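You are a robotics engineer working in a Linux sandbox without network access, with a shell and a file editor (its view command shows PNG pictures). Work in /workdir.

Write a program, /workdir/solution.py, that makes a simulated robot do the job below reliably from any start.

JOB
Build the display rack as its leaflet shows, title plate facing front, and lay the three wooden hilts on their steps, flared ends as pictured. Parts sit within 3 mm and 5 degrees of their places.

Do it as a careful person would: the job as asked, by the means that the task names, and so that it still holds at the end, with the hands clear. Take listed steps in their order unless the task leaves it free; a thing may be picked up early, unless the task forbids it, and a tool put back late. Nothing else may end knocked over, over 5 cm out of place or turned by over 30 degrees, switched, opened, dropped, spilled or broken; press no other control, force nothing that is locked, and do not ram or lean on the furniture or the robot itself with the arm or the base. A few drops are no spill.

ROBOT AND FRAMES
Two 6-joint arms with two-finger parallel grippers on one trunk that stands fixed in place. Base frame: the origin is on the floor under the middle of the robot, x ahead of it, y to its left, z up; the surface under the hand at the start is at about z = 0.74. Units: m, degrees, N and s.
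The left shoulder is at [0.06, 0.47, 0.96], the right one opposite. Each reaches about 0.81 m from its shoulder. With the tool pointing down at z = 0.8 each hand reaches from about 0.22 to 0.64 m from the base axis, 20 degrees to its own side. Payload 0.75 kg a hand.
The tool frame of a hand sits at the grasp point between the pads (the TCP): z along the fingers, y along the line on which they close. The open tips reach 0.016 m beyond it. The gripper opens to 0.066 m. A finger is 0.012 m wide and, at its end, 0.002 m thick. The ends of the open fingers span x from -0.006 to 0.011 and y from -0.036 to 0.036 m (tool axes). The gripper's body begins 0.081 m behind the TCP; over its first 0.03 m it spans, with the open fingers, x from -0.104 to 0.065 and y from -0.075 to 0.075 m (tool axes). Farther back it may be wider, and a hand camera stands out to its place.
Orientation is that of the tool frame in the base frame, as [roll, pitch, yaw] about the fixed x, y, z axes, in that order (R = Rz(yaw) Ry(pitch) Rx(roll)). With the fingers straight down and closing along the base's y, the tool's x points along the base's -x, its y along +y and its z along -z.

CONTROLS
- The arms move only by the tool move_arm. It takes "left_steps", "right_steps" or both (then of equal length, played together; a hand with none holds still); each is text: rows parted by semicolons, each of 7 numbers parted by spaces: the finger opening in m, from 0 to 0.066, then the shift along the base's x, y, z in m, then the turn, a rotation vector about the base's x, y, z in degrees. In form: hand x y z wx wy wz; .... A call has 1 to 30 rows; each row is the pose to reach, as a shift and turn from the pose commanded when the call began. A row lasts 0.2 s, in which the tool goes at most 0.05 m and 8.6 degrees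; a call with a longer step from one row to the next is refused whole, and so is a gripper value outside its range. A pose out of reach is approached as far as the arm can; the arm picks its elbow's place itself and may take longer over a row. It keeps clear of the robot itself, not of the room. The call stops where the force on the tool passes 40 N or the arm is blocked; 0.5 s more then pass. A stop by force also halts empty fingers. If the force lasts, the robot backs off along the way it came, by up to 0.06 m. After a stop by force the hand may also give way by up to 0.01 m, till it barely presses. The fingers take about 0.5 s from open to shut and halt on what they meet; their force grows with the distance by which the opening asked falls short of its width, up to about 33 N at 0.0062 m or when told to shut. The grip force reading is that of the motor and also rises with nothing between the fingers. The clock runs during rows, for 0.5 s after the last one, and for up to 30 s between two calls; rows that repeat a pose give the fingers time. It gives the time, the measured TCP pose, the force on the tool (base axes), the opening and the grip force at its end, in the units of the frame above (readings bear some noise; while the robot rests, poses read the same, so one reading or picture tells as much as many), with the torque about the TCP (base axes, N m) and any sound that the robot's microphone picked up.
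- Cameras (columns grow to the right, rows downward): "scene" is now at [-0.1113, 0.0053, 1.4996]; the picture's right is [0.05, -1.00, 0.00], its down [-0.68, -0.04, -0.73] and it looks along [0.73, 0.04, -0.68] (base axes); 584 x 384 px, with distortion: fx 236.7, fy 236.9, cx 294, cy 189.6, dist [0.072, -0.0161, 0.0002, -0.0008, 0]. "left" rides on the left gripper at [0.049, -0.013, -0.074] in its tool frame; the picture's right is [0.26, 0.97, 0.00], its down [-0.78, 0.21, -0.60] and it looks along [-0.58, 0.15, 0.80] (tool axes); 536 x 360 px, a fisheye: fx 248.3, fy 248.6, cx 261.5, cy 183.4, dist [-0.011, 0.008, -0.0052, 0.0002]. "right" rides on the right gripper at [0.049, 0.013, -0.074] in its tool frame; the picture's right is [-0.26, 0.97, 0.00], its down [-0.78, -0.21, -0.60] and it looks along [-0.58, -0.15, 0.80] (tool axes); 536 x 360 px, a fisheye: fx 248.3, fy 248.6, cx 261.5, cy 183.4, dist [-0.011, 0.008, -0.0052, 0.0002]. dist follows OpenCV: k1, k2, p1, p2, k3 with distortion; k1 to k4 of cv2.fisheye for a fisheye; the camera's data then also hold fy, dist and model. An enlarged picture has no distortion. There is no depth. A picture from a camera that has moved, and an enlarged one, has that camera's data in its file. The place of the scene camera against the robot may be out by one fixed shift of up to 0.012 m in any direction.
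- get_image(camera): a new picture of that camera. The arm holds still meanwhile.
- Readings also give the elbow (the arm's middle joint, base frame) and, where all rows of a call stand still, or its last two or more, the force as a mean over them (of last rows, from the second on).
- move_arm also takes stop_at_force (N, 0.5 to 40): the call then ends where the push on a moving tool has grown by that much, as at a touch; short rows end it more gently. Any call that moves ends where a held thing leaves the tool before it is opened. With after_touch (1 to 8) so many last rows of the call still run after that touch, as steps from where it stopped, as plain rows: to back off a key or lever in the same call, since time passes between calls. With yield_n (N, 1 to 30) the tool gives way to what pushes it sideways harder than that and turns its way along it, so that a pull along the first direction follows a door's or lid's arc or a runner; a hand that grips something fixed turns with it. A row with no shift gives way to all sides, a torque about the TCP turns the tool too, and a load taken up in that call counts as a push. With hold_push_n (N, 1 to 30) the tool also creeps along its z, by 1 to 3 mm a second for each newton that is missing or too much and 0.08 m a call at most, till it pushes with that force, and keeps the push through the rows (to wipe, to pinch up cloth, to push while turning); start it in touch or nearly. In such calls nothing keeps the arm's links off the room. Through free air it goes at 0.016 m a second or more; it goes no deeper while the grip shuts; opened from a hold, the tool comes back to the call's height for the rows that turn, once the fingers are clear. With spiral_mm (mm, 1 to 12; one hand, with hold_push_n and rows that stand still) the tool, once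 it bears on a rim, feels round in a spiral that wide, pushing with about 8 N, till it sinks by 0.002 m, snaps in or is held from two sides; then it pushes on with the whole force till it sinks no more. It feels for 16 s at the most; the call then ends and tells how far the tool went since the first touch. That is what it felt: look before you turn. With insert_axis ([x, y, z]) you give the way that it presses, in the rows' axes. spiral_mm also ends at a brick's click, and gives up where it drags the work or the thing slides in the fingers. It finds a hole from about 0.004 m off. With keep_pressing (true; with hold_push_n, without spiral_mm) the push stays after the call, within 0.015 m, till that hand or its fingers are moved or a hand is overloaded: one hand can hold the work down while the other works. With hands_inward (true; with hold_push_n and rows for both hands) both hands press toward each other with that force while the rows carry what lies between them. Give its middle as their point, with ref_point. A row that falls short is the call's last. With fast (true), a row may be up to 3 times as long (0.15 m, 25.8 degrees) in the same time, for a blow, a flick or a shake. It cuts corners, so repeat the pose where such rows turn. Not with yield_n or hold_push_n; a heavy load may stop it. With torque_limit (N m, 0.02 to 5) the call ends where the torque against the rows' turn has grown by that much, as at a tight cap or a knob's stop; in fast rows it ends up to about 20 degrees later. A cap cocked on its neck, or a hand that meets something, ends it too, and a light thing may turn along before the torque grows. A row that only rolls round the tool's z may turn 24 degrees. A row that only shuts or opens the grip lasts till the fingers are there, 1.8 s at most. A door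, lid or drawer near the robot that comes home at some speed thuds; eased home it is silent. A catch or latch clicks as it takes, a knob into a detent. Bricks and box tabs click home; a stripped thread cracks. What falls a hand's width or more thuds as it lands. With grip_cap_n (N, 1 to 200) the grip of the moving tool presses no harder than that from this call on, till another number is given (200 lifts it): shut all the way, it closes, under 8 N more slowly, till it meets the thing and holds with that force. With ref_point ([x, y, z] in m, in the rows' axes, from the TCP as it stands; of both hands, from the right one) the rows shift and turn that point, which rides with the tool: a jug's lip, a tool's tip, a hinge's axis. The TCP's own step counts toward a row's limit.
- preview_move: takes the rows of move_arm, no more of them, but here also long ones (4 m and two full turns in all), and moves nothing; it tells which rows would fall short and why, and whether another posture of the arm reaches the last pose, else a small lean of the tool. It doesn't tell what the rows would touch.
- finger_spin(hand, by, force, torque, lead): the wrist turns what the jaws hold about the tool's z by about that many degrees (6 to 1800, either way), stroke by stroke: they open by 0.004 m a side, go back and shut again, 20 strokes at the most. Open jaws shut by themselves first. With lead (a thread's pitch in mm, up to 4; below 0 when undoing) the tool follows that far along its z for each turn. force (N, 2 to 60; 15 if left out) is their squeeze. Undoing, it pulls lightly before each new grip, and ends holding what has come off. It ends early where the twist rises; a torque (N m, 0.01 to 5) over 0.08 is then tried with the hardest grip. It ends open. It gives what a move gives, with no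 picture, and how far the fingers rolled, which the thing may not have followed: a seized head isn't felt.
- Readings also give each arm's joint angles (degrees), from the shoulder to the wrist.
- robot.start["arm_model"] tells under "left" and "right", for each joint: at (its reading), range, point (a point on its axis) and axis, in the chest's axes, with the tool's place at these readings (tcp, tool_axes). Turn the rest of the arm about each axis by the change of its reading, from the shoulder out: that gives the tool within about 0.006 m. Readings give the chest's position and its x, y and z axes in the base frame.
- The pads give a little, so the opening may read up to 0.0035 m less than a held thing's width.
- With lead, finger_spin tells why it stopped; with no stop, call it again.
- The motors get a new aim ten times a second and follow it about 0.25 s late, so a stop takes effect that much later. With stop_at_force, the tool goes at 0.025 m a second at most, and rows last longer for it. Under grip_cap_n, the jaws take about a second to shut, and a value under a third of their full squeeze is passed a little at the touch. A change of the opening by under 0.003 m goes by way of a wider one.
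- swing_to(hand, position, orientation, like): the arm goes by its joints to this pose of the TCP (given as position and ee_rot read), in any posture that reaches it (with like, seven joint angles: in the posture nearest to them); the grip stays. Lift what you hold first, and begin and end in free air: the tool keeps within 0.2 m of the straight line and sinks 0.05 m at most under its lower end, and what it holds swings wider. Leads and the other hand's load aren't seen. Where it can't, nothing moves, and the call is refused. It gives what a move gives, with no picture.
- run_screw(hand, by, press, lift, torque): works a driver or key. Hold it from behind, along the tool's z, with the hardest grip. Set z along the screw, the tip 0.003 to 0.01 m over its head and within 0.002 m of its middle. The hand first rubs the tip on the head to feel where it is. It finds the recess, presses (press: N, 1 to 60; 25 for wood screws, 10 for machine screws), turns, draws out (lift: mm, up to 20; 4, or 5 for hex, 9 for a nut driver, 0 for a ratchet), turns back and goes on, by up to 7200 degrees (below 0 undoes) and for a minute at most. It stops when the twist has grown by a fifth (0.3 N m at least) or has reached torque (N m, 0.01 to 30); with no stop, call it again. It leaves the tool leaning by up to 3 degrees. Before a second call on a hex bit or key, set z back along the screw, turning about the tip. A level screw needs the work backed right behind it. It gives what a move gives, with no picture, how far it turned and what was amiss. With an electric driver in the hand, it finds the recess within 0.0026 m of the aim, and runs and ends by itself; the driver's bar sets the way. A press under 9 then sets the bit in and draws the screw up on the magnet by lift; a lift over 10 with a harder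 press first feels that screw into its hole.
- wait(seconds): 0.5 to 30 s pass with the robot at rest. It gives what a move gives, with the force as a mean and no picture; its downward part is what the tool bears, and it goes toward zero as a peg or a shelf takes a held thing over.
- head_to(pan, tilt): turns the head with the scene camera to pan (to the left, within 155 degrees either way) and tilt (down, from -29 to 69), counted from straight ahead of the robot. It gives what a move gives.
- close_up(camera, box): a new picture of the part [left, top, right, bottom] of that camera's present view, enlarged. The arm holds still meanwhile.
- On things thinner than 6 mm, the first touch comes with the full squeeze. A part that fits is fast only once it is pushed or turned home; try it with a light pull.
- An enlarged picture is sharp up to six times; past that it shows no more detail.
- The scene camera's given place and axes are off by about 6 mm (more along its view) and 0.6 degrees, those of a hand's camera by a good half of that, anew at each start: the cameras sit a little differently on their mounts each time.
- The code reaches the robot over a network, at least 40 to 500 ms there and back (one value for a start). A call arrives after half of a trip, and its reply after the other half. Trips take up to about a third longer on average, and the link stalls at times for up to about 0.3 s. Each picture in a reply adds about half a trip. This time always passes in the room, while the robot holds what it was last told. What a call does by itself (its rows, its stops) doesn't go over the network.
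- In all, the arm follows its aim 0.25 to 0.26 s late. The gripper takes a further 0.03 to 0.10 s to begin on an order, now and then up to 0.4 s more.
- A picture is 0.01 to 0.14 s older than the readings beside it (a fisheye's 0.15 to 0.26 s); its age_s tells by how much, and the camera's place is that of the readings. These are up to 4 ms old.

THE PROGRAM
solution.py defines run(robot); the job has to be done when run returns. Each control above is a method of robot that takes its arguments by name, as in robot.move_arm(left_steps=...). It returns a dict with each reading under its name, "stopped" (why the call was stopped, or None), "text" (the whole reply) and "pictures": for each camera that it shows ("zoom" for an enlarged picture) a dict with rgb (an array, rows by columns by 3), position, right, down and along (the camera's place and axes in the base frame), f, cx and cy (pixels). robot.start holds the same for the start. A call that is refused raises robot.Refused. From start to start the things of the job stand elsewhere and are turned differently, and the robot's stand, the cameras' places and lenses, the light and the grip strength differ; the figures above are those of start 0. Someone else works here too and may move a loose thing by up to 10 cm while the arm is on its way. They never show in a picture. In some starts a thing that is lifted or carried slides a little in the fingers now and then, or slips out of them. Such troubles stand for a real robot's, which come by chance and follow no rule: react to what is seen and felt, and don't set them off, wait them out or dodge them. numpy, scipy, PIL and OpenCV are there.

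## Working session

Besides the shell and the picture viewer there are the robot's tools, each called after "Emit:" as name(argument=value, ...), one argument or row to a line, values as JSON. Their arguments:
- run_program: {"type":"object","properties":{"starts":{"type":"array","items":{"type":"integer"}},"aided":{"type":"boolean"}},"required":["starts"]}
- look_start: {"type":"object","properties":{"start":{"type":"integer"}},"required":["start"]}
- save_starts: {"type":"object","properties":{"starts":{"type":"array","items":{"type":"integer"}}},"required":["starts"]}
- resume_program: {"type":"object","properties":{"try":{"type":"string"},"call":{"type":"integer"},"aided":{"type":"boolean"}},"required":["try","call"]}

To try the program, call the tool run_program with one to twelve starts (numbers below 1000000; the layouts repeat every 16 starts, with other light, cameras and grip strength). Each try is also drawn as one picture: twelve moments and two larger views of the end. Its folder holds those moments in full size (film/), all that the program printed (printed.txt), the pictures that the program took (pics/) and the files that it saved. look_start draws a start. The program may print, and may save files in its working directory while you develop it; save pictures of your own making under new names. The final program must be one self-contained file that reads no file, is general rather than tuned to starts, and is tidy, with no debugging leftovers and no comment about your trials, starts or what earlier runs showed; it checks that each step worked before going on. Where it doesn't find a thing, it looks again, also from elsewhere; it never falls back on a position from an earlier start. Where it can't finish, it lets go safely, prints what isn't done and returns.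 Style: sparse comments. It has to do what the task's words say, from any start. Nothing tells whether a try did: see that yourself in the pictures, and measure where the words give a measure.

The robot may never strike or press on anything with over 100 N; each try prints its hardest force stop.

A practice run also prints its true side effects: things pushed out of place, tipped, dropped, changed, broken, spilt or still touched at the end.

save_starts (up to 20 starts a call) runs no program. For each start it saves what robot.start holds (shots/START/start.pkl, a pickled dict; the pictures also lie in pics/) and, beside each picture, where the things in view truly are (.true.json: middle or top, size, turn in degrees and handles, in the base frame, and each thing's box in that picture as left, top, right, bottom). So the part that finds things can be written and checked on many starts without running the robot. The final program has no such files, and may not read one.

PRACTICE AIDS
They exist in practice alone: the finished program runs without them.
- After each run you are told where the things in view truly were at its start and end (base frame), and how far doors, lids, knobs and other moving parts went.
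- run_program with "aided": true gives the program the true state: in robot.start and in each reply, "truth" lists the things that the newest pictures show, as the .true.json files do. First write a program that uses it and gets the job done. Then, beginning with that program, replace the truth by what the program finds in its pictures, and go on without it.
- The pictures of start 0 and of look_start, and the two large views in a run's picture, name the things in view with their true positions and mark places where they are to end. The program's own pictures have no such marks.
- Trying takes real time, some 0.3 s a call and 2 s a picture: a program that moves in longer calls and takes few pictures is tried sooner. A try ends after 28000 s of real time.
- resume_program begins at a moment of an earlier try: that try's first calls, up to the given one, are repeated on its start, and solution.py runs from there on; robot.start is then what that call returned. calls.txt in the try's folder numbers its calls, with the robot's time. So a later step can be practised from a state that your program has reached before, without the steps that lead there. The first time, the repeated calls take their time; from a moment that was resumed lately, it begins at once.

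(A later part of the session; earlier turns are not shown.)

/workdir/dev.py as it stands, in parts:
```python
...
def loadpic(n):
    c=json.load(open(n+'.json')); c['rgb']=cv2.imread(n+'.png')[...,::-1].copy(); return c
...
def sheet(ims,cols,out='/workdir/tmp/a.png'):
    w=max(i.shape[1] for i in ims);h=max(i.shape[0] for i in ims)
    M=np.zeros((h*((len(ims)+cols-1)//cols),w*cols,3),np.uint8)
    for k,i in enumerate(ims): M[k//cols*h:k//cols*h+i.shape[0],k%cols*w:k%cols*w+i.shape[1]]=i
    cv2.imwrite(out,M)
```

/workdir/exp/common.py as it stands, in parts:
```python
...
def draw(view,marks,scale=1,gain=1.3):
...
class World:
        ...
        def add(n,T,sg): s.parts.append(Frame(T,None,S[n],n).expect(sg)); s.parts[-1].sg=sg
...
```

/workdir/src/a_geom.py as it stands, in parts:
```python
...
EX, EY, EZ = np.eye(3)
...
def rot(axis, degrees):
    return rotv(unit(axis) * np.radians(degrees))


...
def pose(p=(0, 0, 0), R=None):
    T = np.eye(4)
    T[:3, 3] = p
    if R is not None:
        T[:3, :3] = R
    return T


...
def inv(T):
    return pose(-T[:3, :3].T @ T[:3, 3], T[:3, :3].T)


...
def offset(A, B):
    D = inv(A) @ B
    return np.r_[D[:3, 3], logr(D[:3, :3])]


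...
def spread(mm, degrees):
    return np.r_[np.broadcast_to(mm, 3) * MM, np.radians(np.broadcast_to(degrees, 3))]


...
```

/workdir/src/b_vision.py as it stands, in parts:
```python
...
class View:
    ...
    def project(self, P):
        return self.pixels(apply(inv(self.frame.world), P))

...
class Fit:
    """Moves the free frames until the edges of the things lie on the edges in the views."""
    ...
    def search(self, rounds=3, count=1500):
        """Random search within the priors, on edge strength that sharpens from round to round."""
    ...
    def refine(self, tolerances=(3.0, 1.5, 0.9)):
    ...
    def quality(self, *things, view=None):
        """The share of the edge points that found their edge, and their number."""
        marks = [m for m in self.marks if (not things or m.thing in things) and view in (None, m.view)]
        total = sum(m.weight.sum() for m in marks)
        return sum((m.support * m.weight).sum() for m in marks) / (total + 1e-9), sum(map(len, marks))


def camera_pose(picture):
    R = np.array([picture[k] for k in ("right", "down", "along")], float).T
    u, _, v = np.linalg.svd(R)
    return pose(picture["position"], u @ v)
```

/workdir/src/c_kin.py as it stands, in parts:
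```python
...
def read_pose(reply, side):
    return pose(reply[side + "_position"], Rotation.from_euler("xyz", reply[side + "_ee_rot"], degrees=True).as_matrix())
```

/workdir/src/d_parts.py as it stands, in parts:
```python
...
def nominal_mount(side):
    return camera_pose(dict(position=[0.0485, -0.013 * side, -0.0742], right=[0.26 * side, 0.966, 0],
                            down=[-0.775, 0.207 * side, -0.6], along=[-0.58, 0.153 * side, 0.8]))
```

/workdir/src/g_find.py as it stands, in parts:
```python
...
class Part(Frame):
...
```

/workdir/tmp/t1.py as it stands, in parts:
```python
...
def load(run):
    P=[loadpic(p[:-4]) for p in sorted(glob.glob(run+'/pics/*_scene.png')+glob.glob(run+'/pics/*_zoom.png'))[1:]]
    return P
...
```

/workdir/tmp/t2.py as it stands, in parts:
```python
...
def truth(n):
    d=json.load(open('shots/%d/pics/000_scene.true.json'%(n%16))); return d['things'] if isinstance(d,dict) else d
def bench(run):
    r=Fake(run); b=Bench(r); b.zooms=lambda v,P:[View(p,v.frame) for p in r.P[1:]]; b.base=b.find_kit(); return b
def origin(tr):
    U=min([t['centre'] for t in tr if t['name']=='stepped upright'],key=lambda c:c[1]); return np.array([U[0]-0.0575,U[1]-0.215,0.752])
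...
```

```bash
cd /workdir && ./py - <<'E'
import pickle,numpy as np,sys
sys.path.insert(0,'/workdir')
from dev import *
L=pickle.load(open('runs/013_start8/log.pkl','rb'))
seen=set()
for e in L:
    if e[0] in ('get_image','close_up','move_arm','swing_to') and e[0] not in seen:
        seen.add(e[0]); print(e[0],[k for k in e[2].keys()]); print(e[2]['text'][:700]); print()
print(set(e[2]['stopped'] for r in ('013_start8','013_start4','013_start10') for e in pickle.load(open('runs/%s/log.pkl'%r,'rb')) if e[0]=='move_arm'))
E
cat runs/013_start8/printed.txt | cut -c1-220 | head -40
```

```text
swing_to ['stopped', 'text', 'time', 'left_position', 'left_ee_rot', 'left_contact_force', 'left_torque', 'left_grip_width', 'left_finger_force', 'left_joint angles', 'left_elbow', 'right_position', 'right_ee_rot', 'right_contact_force', 'right_torque', 'right_grip_width', 'right_finger_force', 'right_joint angles', 'right_elbow', 'chest position', 'chest axes', 'head pan, tilt', 'truth']
time: 0.9
left_position: [0.3971, 0.4058, 1.0434]
left_ee_rot: [179.9, -1.2, 180.0]
left_contact_force: [0.7, -0.7, 0.1]
left_torque: [0.02, -0.02, 0.05]
left_grip_width: 0.0663
left_finger_force: 0.0
left_joint angles: [10.7, -2.2, 0.0, 95.8, 0.2, 87.6, 10.6]
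left_elbow: [0.1064, 0.4606, 1.2647]
right_position: [0.3505, -0.0131, 0.9924]
right_ee_rot: [-178.8, -0.8, -179.5]
right_contact_force: [-6.2, -9.8, -4.3]
right_torque: [0.02, -0.07, 0.0]
right_grip_width: 0.0659
right_finger_force: 0.0
right_joint angles: [57.5, 44.4, 0.0, 34.2, 0.1, 102.9, 57.0]
right_elbow: [0.1971, -0.2597, 1.1316]
chest position: [0.0001, 0.0001, 0.9601]
chest axes: [[1.0, 0.0, 0.0], [0.0, 1.0, 0.0], [0.0, 0.0, 1

move_arm ['stopped', 'text', 'time', 'left_position', 'left_ee_rot', 'left_contact_force', 'left_torque', 'left_grip_width', 'left_finger_force', 'left_joint angles', 'left_elbow', 'right_position', 'right_ee_rot', 'right_contact_force', 'right_torque', 'right_grip_width', 'right_finger_force', 'right_joint angles', 'right_elbow', "right joints allow a turn about the tool's z of", 'chest position', 'chest axes', 'head pan, tilt', 'truth']
time: 8.3
left_position: [0.3974, 0.4065, 1.0438]
left_ee_rot: [179.8, -1.1, 180.0]
left_contact_force: [0.6, 0.6, 0.0]
left_torque: [0.01, 0.06, 0.03]
left_grip_width: 0.0663
left_finger_force: 0.0
left_joint angles: [10.7, -2.2, 0.0, 95.8, 0.0, 87.6, 10.6]
left_elbow: [0.1064, 0.4606, 1.2647]
right_position: [0.2025, -0.6192, 1.0823]
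right_ee_rot: [-179.7, 0.3, 179.9]
right_contact_force: [4.1, -1.8, 3.5]
right_torque: [0.02, 0.05, -0.06]
right_grip_width: 0.0659
right_finger_force: 0.0
right_joint angles: [-46.3, -29.1, 0.0, 113.2, -0.1, 95.5, -46.3]
right_elbow: [-0.0055, -0.4021, 1.2496]
right joints allow a turn about the tool's z of: [220.0, -120.0]
chest position: [0.0001, 0.0001, 0.

get_image ['stopped', 'text', 'taken', 'truth']
taken

close_up ['stopped', 'text', '1.97 times; it has an f, cx and cy of its own', 'truth']
1.97 times; it has an f, cx and cy of its own

{None, 'stopped in row 1 (left hand): the force on the tool passed its limit at 44 N (the readings are from after the stop); the commanded pose is now the measured one', 'stopped in row 5 (left hand): the force on the tool passed its limit at 43 N (the readings are from after the stop); the commanded pose is now the measured one'}
scene (np.float64(0.6040933249394502), 628)
look 7  [  0.72 844.  ] cam [-1.8   4.45 -3.08  3.03  0.8  -6.08] 1.9s
look 9  [  0.73 693.  ] cam [-0.71  0.14  0.38  0.05  0.   -0.26] upright [  0.78 163.  ] [ 0.24  0.11 -0.03 -0.   -0.   -0.  ] 0.5s
look 11  [  0.68 697.  ] cam [ 0.56 -0.55  0.19  0.07  0.05  0.03] upright [  0.75 218.  ] [ 0.17 -0.07 -0.05 -0.16 -0.01  0.03] 0.5s
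 at grasp [-1.61  1.8  -1.88  0.21  0.31 -0.02]
 grip 18.0 33.2 [-0.67  1.24 -1.64  0.01  0.13  0.03] 30.3
look 17  [  0.73 702.  ] cam [ 0.1  -0.2   0.09 -0.19 -0.07  0.  ] upright [  0.75 249.  ] [ 0.97 -0.73  1.92 -1.56  0.05  0.01] 0.7s
look 21  [  0.74 545.  ] cam [ 1.17  0.13  0.17 -0.   -0.15 -0.01] upright [  0.77 249.  ] [-0.11 -0.17  0.07 -0.13  0.18 -0.17] 0.6s
TRIAL upright 0 0 0 steps [1.18 1.42 0.39] [ 0.06  0.75 -0.57] pre [-0.51  0.56 16.35  0.12  0.18  0.07] mid [ 0.5  -0.41 11.63] end [ 1.05 -0.84  0.44 -0.31 -0.55 -0.31] OK
look 29  [  0.74 552.  ] cam [ 0.27 -0.09  0.1  -0.04 -0.08 -0.01] upright [  0.76 244.  ] [-0.38  0.22  0.08  0.52  0.64 -0.24] 0.6s
TRIAL upright 0 0.8 0 steps [ 0.07  0.7  -1.8 ] [-0.74  1.03 -0.23] pre [ 0.52 -0.4  17.21 -0.4  -0.26  0.11] mid [-0.59  0.4  12.  ] end [-0.27 -0.1   0.61  0.12 -0.17 -0.23] OK
look 37  [  0.75 542.  ] cam [ 0.01  0.04 -0.15 -0.03 -0.05  0.01] upright [  0.78 241.  ] [-0.11  0.14  0.04  0.2   0.2  -0.07] 0.6s
TRIAL upright 0 -0.8 0 steps [ 0.64 -1.   -0.15] [-0.54 -0.59 -0.91] pre [-0.26  0.36 15.8   0.21  0.18 -0.06] mid [ 0.95 -0.93 15.7 ] end [ 0.95 -0.93 15.7  -0.2  -0.12  0.13] no
look 44  [  0.75 540.  ] cam [-0.26 -0.17 -0.43 -0.   -0.07  0.01] upright [  0.77 238.  ] [-0.15  0.14  0.03  0.22  0.25 -0.06] 0.5s
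TRIAL upright 0 1.5 0 steps [-0.88  0.67  0.57] [ 0.34  1.34 -1.62] pre [ 0.03  2.08 15.67  0.08 -0.18 -0.14] mid [ 0.71 -0.81 15.14] end [ 0.71 -0.81 15.14 -0.22 -0.1  -0.05] no
look 51  [  0.75 542.  ] cam [ 0.07  0.39  0.09 -0.04 -0.01 -0.03] upright [  0.76 241.  ] [-0.18  0.13  0.05  0.22  0.29  0.04] 0.6s
TRIAL upright 0 -1.5 0 steps [-0.12 -0.05 -0.36] [-1.08 -0.09 -1.63] pre [-0.32 -0.82 16.73  0.07  0.25 -0.61] mid [-0.56 -0.39  9.66] end [-0.01 -0.22  1.14  0.76 -0.1  -0.54] OK
look 59  [  0.75 531.  ] cam [ 0.07 -0.08  0.17 -0.04 -0.04  0.02] upright [  0.77 241.  ] [-0.05  0.01  0.    0.02  0.09 -0.  ] 0.6s
TRIAL upright 1.5 0 0 steps [-2.45 -0.86 -0.36] [-0.64  0.15 -0.15] pre [ 3.03  0.67 16.32  0.02 -0.22 -0.2 ] mid [ 3.78  0.53 15.34] end [ 3.78  0.53 15.34  0.02 -0.53  0.04] no
look 66  [  0.74 539.  ] cam [ 0.32 -0.02  0.13 -0.06  0.02  0.04] upright [  0.76 241.  ] [0.   0.02 0.01 0.02 0.01 0.02] 0.6s
TRIAL upright -1.5 0 0 steps [-1.89  0.25 -2.07] [-0.33  1.74 -0.59] pre [-0.28  1.01 15.98  0.18  0.   -0.11] mid [ 1.21 -1.   15.98] end [ 1.21 -1.   15.98 -0.03 -0.66 -0.17] no
look 73  [  0.74 533.  ] cam [-0.15 -0.02 -0.12  0.03 -0.03 -0.03] upright [  0.76 240.  ] [-0.11  0.01  0.04  0.03  0.15 -0.03] 0.6s
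TRIAL upright 0 0 0 steps [ 0.93  0.8  -1.12] [ 0.36 -1.03  1.35] pre [-0.42 -0.47 16.86  0.11  0.18 -0.15] mid [-0.3  -0.07 11.26] end [ 0.36 -0.12  0.81 -0.23 -0.11 -0.14] OK
look 82  [   0.73 1008.  ] cam [-0.22 -0.18  0.08  0.13  0.01  0.07] upright [  0.78 431.  ] [-0.01  0.71 -0.45  0.26  0.08  0.43] 0.4s
upright [ 0.77  0.57  0.37  0.03 -0.04  0.23]
saddle 0.010097557311545779 [-0.08  0.39  0.01]
look 84  [  0.72 544.  ] cam [-0.98 -0.45 -0.67 -0.17  0.14  0.06] saddle [ 0.77 67.  ] [ 0.42 -0.23  0.11  0.   -0.02  0.35] 0.4s
look 86  [  0.7 433. ] cam [-0.11 -0.17  0.23  0.09  0.08  0.05] saddle [ 0.76 85.  ] [-0.06  0.12  0.39 -0.08 -0.09 -0.13] 0.4s
 at grasp [ 0.66 -0.73  1.79  0.2  -0.23 -0.21]
 grip 15.0 33.1 [ 0.43 -0.57  1.41  0.19 -0.05 -0.02] 121.8
look 92  [  0.69 462.  ] cam [-0.08 -0.13 -0.2  -0.12 -0.06 -0.05] saddle [ 0.74 78.  ] [-0.71  0.08 -1.43 -0.58  0.06  0.04] 0.3s
look 96  [  0.74 604.  ] cam [ 0.45 -0.77 -0.74 -0.06 -0.04  0.02] saddle [ 0.76 89.  ] [ 0.32  0.13 -0.4  -0.19 -0.16 -0.41] upright [  0.82 101.  ] [-0.12 -0.04 -0.04  0.02 -0.09  0.02] 0.4s
TRIAL saddle 0 0 0 steps [ 1.13 -0.29  1.04] [ 0.5  -0.24  0.85] pre [-0.58  1.22  9.49  0.63  0.31 -0.5 ] mid [ 0.35 -2.43  8.29] end [ 0.35 -2.58 -0.35 -0.18 -0.41  0.04] OK
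look 104  [  0.73 594.  ] cam [-0.13  0.22  0.11 -0.08 -0.06  0.03] saddle [ 0.68 78.  ] [ 0.02 -0.17 -0.09 -0.39 -0.01 -0.16] upright [  0.85 104.  ] [-0.02  0.05 -0.1  -0.06 -0.05 -0.16] 0.4s
TRIAL saddle 0 0.7 0 steps [ 0.37 -0.03  0.42] [-0.86  0.54 -0.79] pre [ 1.06  0.63 12.07  0.21 -0.09  0.08] mid [-0.23 -2.36 10.24] end [-0.23 -2.36 10.24 -0.59 -0.02  0.32] no
look 111  [  0.73 597.  ] cam [ 0.04 -0.02 -0.28  0.01 -0.03 -0.04] saddle [ 0.68 78.  ] [-0.04 -0.07  0.1  -0.16  0.06 -0.18] upright [  0.85 107.  ] [-0.27 -0.2  -0.15  0.   -0.15  0.03] 0.4s
TRIAL saddle 0 -0.7 0 steps [-0.05 -0.17 -0.25] [-1.8  -0.42 -0.88] pre [ 1.39  0.17 12.08 -0.   -0.07 -0.09] mid [ 0.39 -0.82  6.49] end [ 0.84 -2.06 -0.11 -0.03 -0.12  0.19] OK
look 119  [  0.75 601.  ] cam [-0.22  0.28 -0.52 -0.08 -0.09 -0.01] saddle [ 0.73 88.  ] [-0.41 -0.24  0.32 -0.35  0.45  0.19] upright [  0.85 109.  ] [-0.07  0.08  0.12  0.02  0.1  -0.1 ] 0.6s
TRIAL saddle 0 1.3 0 steps [-0.06 -0.13  0.02] [-1.21 -1.04 -0.82] pre [ 1.03  1.73 11.42 -0.16 -0.14  0.28] mid [ 1.29  1.35 11.18] end [ 1.29  1.35 11.18 -0.03 -0.32 -0.43] no
look 126  [  0.72 590.  ] cam [ 0.51 -0.31  0.48 -0.04  0.    0.03] saddle [ 0.58 82.  ] [-1.51 -0.3   1.17  0.49  1.28  0.43] upright [  0.85 100.  ] [-0.17 -0.07  0.18 -0.08  0.08 -0.06] 0.7s
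```

```bash
cd /workdir && ./py - <<'E'
import pickle,numpy as np,sys
sys.path.insert(0,'/workdir')
from dev import *
for run in ('013_start8','013_start4','013_start10'):
    L=[e for e in pickle.load(open('runs/%s/log.pkl'%run,'rb')) if e[0] not in ('follow','look')]
    st=pickle.load(open('shots/%s/start.pkl'%run.split('start')[1],'rb'))
    told=inv(read_pose(st,'left'))@camera_pose(loadpic('runs/%s/pics/000_left'%run))
    pics=sorted(glob.glob('runs/%s/pics/*_left.json'%run))[1:]; k=0; D=[]
    for e in L:
        if e[0] in('move_arm','swing_to'): last=e[2]
        if e[0]=='get_image' and e[1]['camera']=='left':
            p=json.load(open(pics[k])); k+=1
            d=offset(nominal_mount(1),inv(read_pose(last,'left'))@camera_pose(p)); D.append(np.r_[d[:3]*1000,np.degrees(d[3:])])
    d=offset(nominal_mount(1),told); D=np.array(D)
    print(run,'told',np.r_[d[:3]*1000,np.degrees(d[3:])],'later mean',np.median(D,0),'sd',D.std(0))
    print(D[:8])
E
```

```text
013_start8 told [-0.47  0.32  0.29  0.15 -0.1   0.09] later mean [-0.42  0.09  0.62  0.14 -0.01  0.09] sd [0.33 0.38 0.43 0.1  0.09 0.08]
[[-0.82  0.64  0.4   0.05 -0.01  0.05]
 [ 0.13 -0.03  0.98 -0.05 -0.05  0.41]
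 [-0.28  0.62  0.71  0.07 -0.05  0.05]
 [-0.54  0.46  0.12  0.2   0.04  0.05]
 [-0.58  0.06  0.53  0.07 -0.06  0.09]
 [-0.18  0.2   0.31  0.14 -0.06  0.09]
 [-0.61  0.    0.62  0.18 -0.02  0.07]
 [ 0.22  0.3   1.3   0.15  0.15  0.05]]
013_start4 told [-0.68 -0.49 -0.47  0.15  0.08  0.15] later mean [-0.74 -0.24 -0.57  0.15  0.03  0.18] sd [0.14 0.1  0.08 0.04 0.05 0.02]
[[-0.7  -0.26 -0.51  0.07  0.03  0.18]
 [-0.61 -0.06 -0.74  0.09 -0.1   0.15]
 [-0.79 -0.31 -0.47  0.19  0.05  0.18]
 [-0.98 -0.23 -0.56  0.12  0.1   0.18]
 [-0.59 -0.15 -0.57  0.15  0.03  0.18]
 [-0.86 -0.02 -0.58  0.14 -0.01  0.21]
 [-0.64 -0.25 -0.61  0.17  0.03  0.22]
 [-0.89 -0.26 -0.49  0.16 -0.01  0.17]]
013_start10 told [ 0.71  0.28  0.29  0.25 -0.12  0.27] later mean [ 0.61  0.47  0.53  0.22 -0.19  0.15] sd [0.1  0.14 0.13 0.02 0.08 0.04]
[[ 0.53  0.45  0.51  0.21 -0.09  0.22]
 [ 0.8   0.17  0.68  0.24 -0.26  0.19]
 [ 0.62  0.48  0.54  0.2  -0.28  0.12]
 [ 0.59  0.55  0.32  0.23 -0.13  0.12]]
```

```bash
cd /workdir && cat > tmp/h1.py <<'E'
import sys; sys.path.insert(0,'/workdir/tmp')
from t2 import *
ims=[]
for run in ('runs/015_start16','runs/015_start19','runs/015_start21'):
    n=int(run.split('start')[1]); b=bench(run); tr=truth(n); O=origin(tr)
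    print([(t['name'],(np.array(t['centre'])-O)*1000,t['size'],t['yaw'],t['tilt']) for t in tr if 'wooden' in t['name']])
    P=[]
    for k in b.kinds[5:]:
        t=[t for t in tr if k.name.split()[0] in t['name']][0]
        p=Part(k,pose(np.array(t['centre'])-O,rot(EZ,t['yaw'])@rot(EY,90)),spread(1.5,1.5)); P.append(p)
    b.parts=P
    F=Fit(b.views,P,b.things,P).search().refine(); print([F.quality(p) for p in P],[offset(p.mean,p.T)[:3]*1000 for p in P])
    v=max(b.views,key=lambda v:sum(len(m) for m in F.marks if m.view is v))
    uv=v.project(np.array([p.centre for p in P])).mean(0)
    ims.append(draw(v,F.marks,2,crop=(max(0,uv[0]-190),max(0,uv[1]-140),uv[0]+190,uv[1]+140)))
sheet(ims,2)
E
./py tmp/h1.py; grep -l "" runs/009_start1/pics/*right.png runs/011_start1/pics/*right.png runs/006_start0/pics/*right.png 2>/dev/null | wc -l
```

```text
[('cream wooden hilt', array([ -47.5, -310. ,   22. ]), [0.21, 0.038, 0.038], -90.0, 0), ('red wooden hilt', array([  27.5, -310. ,   22. ]), [0.21, 0.038, 0.038], -90.0, 0), ('brown wooden hilt', array([-122.5, -310. ,   22. ]), [0.21, 0.038, 0.038], -90.0, 0)]
[(np.float64(0.7032523691490744), 508), (np.float64(0.7638788882580794), 474), (np.float64(0.7343961302484563), 379)] [array([1.57, 2.27, 0.52]), array([-0.46,  0.39, -0.49]), array([-0.73,  0.2 , -0.61])]
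[('cream wooden hilt', array([ -47.5, -310. ,   22. ]), [0.21, 0.038, 0.038], -90.0, 0), ('red wooden hilt', array([  27.5, -310. ,   22. ]), [0.21, 0.038, 0.038], -90.0, 0), ('brown wooden hilt', array([-122.5, -310. ,   22. ]), [0.21, 0.038, 0.038], -90.0, 0)]
[(np.float64(0.7112607828426482), 550), (np.float64(0.7073076058425001), 344), (np.float64(0.7223170093084001), 542)] [array([0.53, 1.47, 0.03]), array([-0.05,  0.92, -0.39]), array([-0.61,  0.48, -0.51])]
[('cream wooden hilt', array([ -47.5, -310. ,   22. ]), [0.21, 0.038, 0.038], -90.0, 0), ('red wooden hilt', array([  27.5, -310. ,   22. ]), [0.21, 0.038, 0.038], -90.0, 0), ('brown wooden hilt', array([-135.5, -330. ,   23. ]), [0.21, 0.038, 0.038], 108.0, 2)]
[(np.float64(0.720512779386448), 422), (np.float64(0.7420963385341919), 402), (np.float64(0.6452795975716641), 235)] [array([2.31, 2.52, 1.4 ]), array([1.55, 2.03, 0.76]), array([-0.29, -0.44, -0.66])]
29
```

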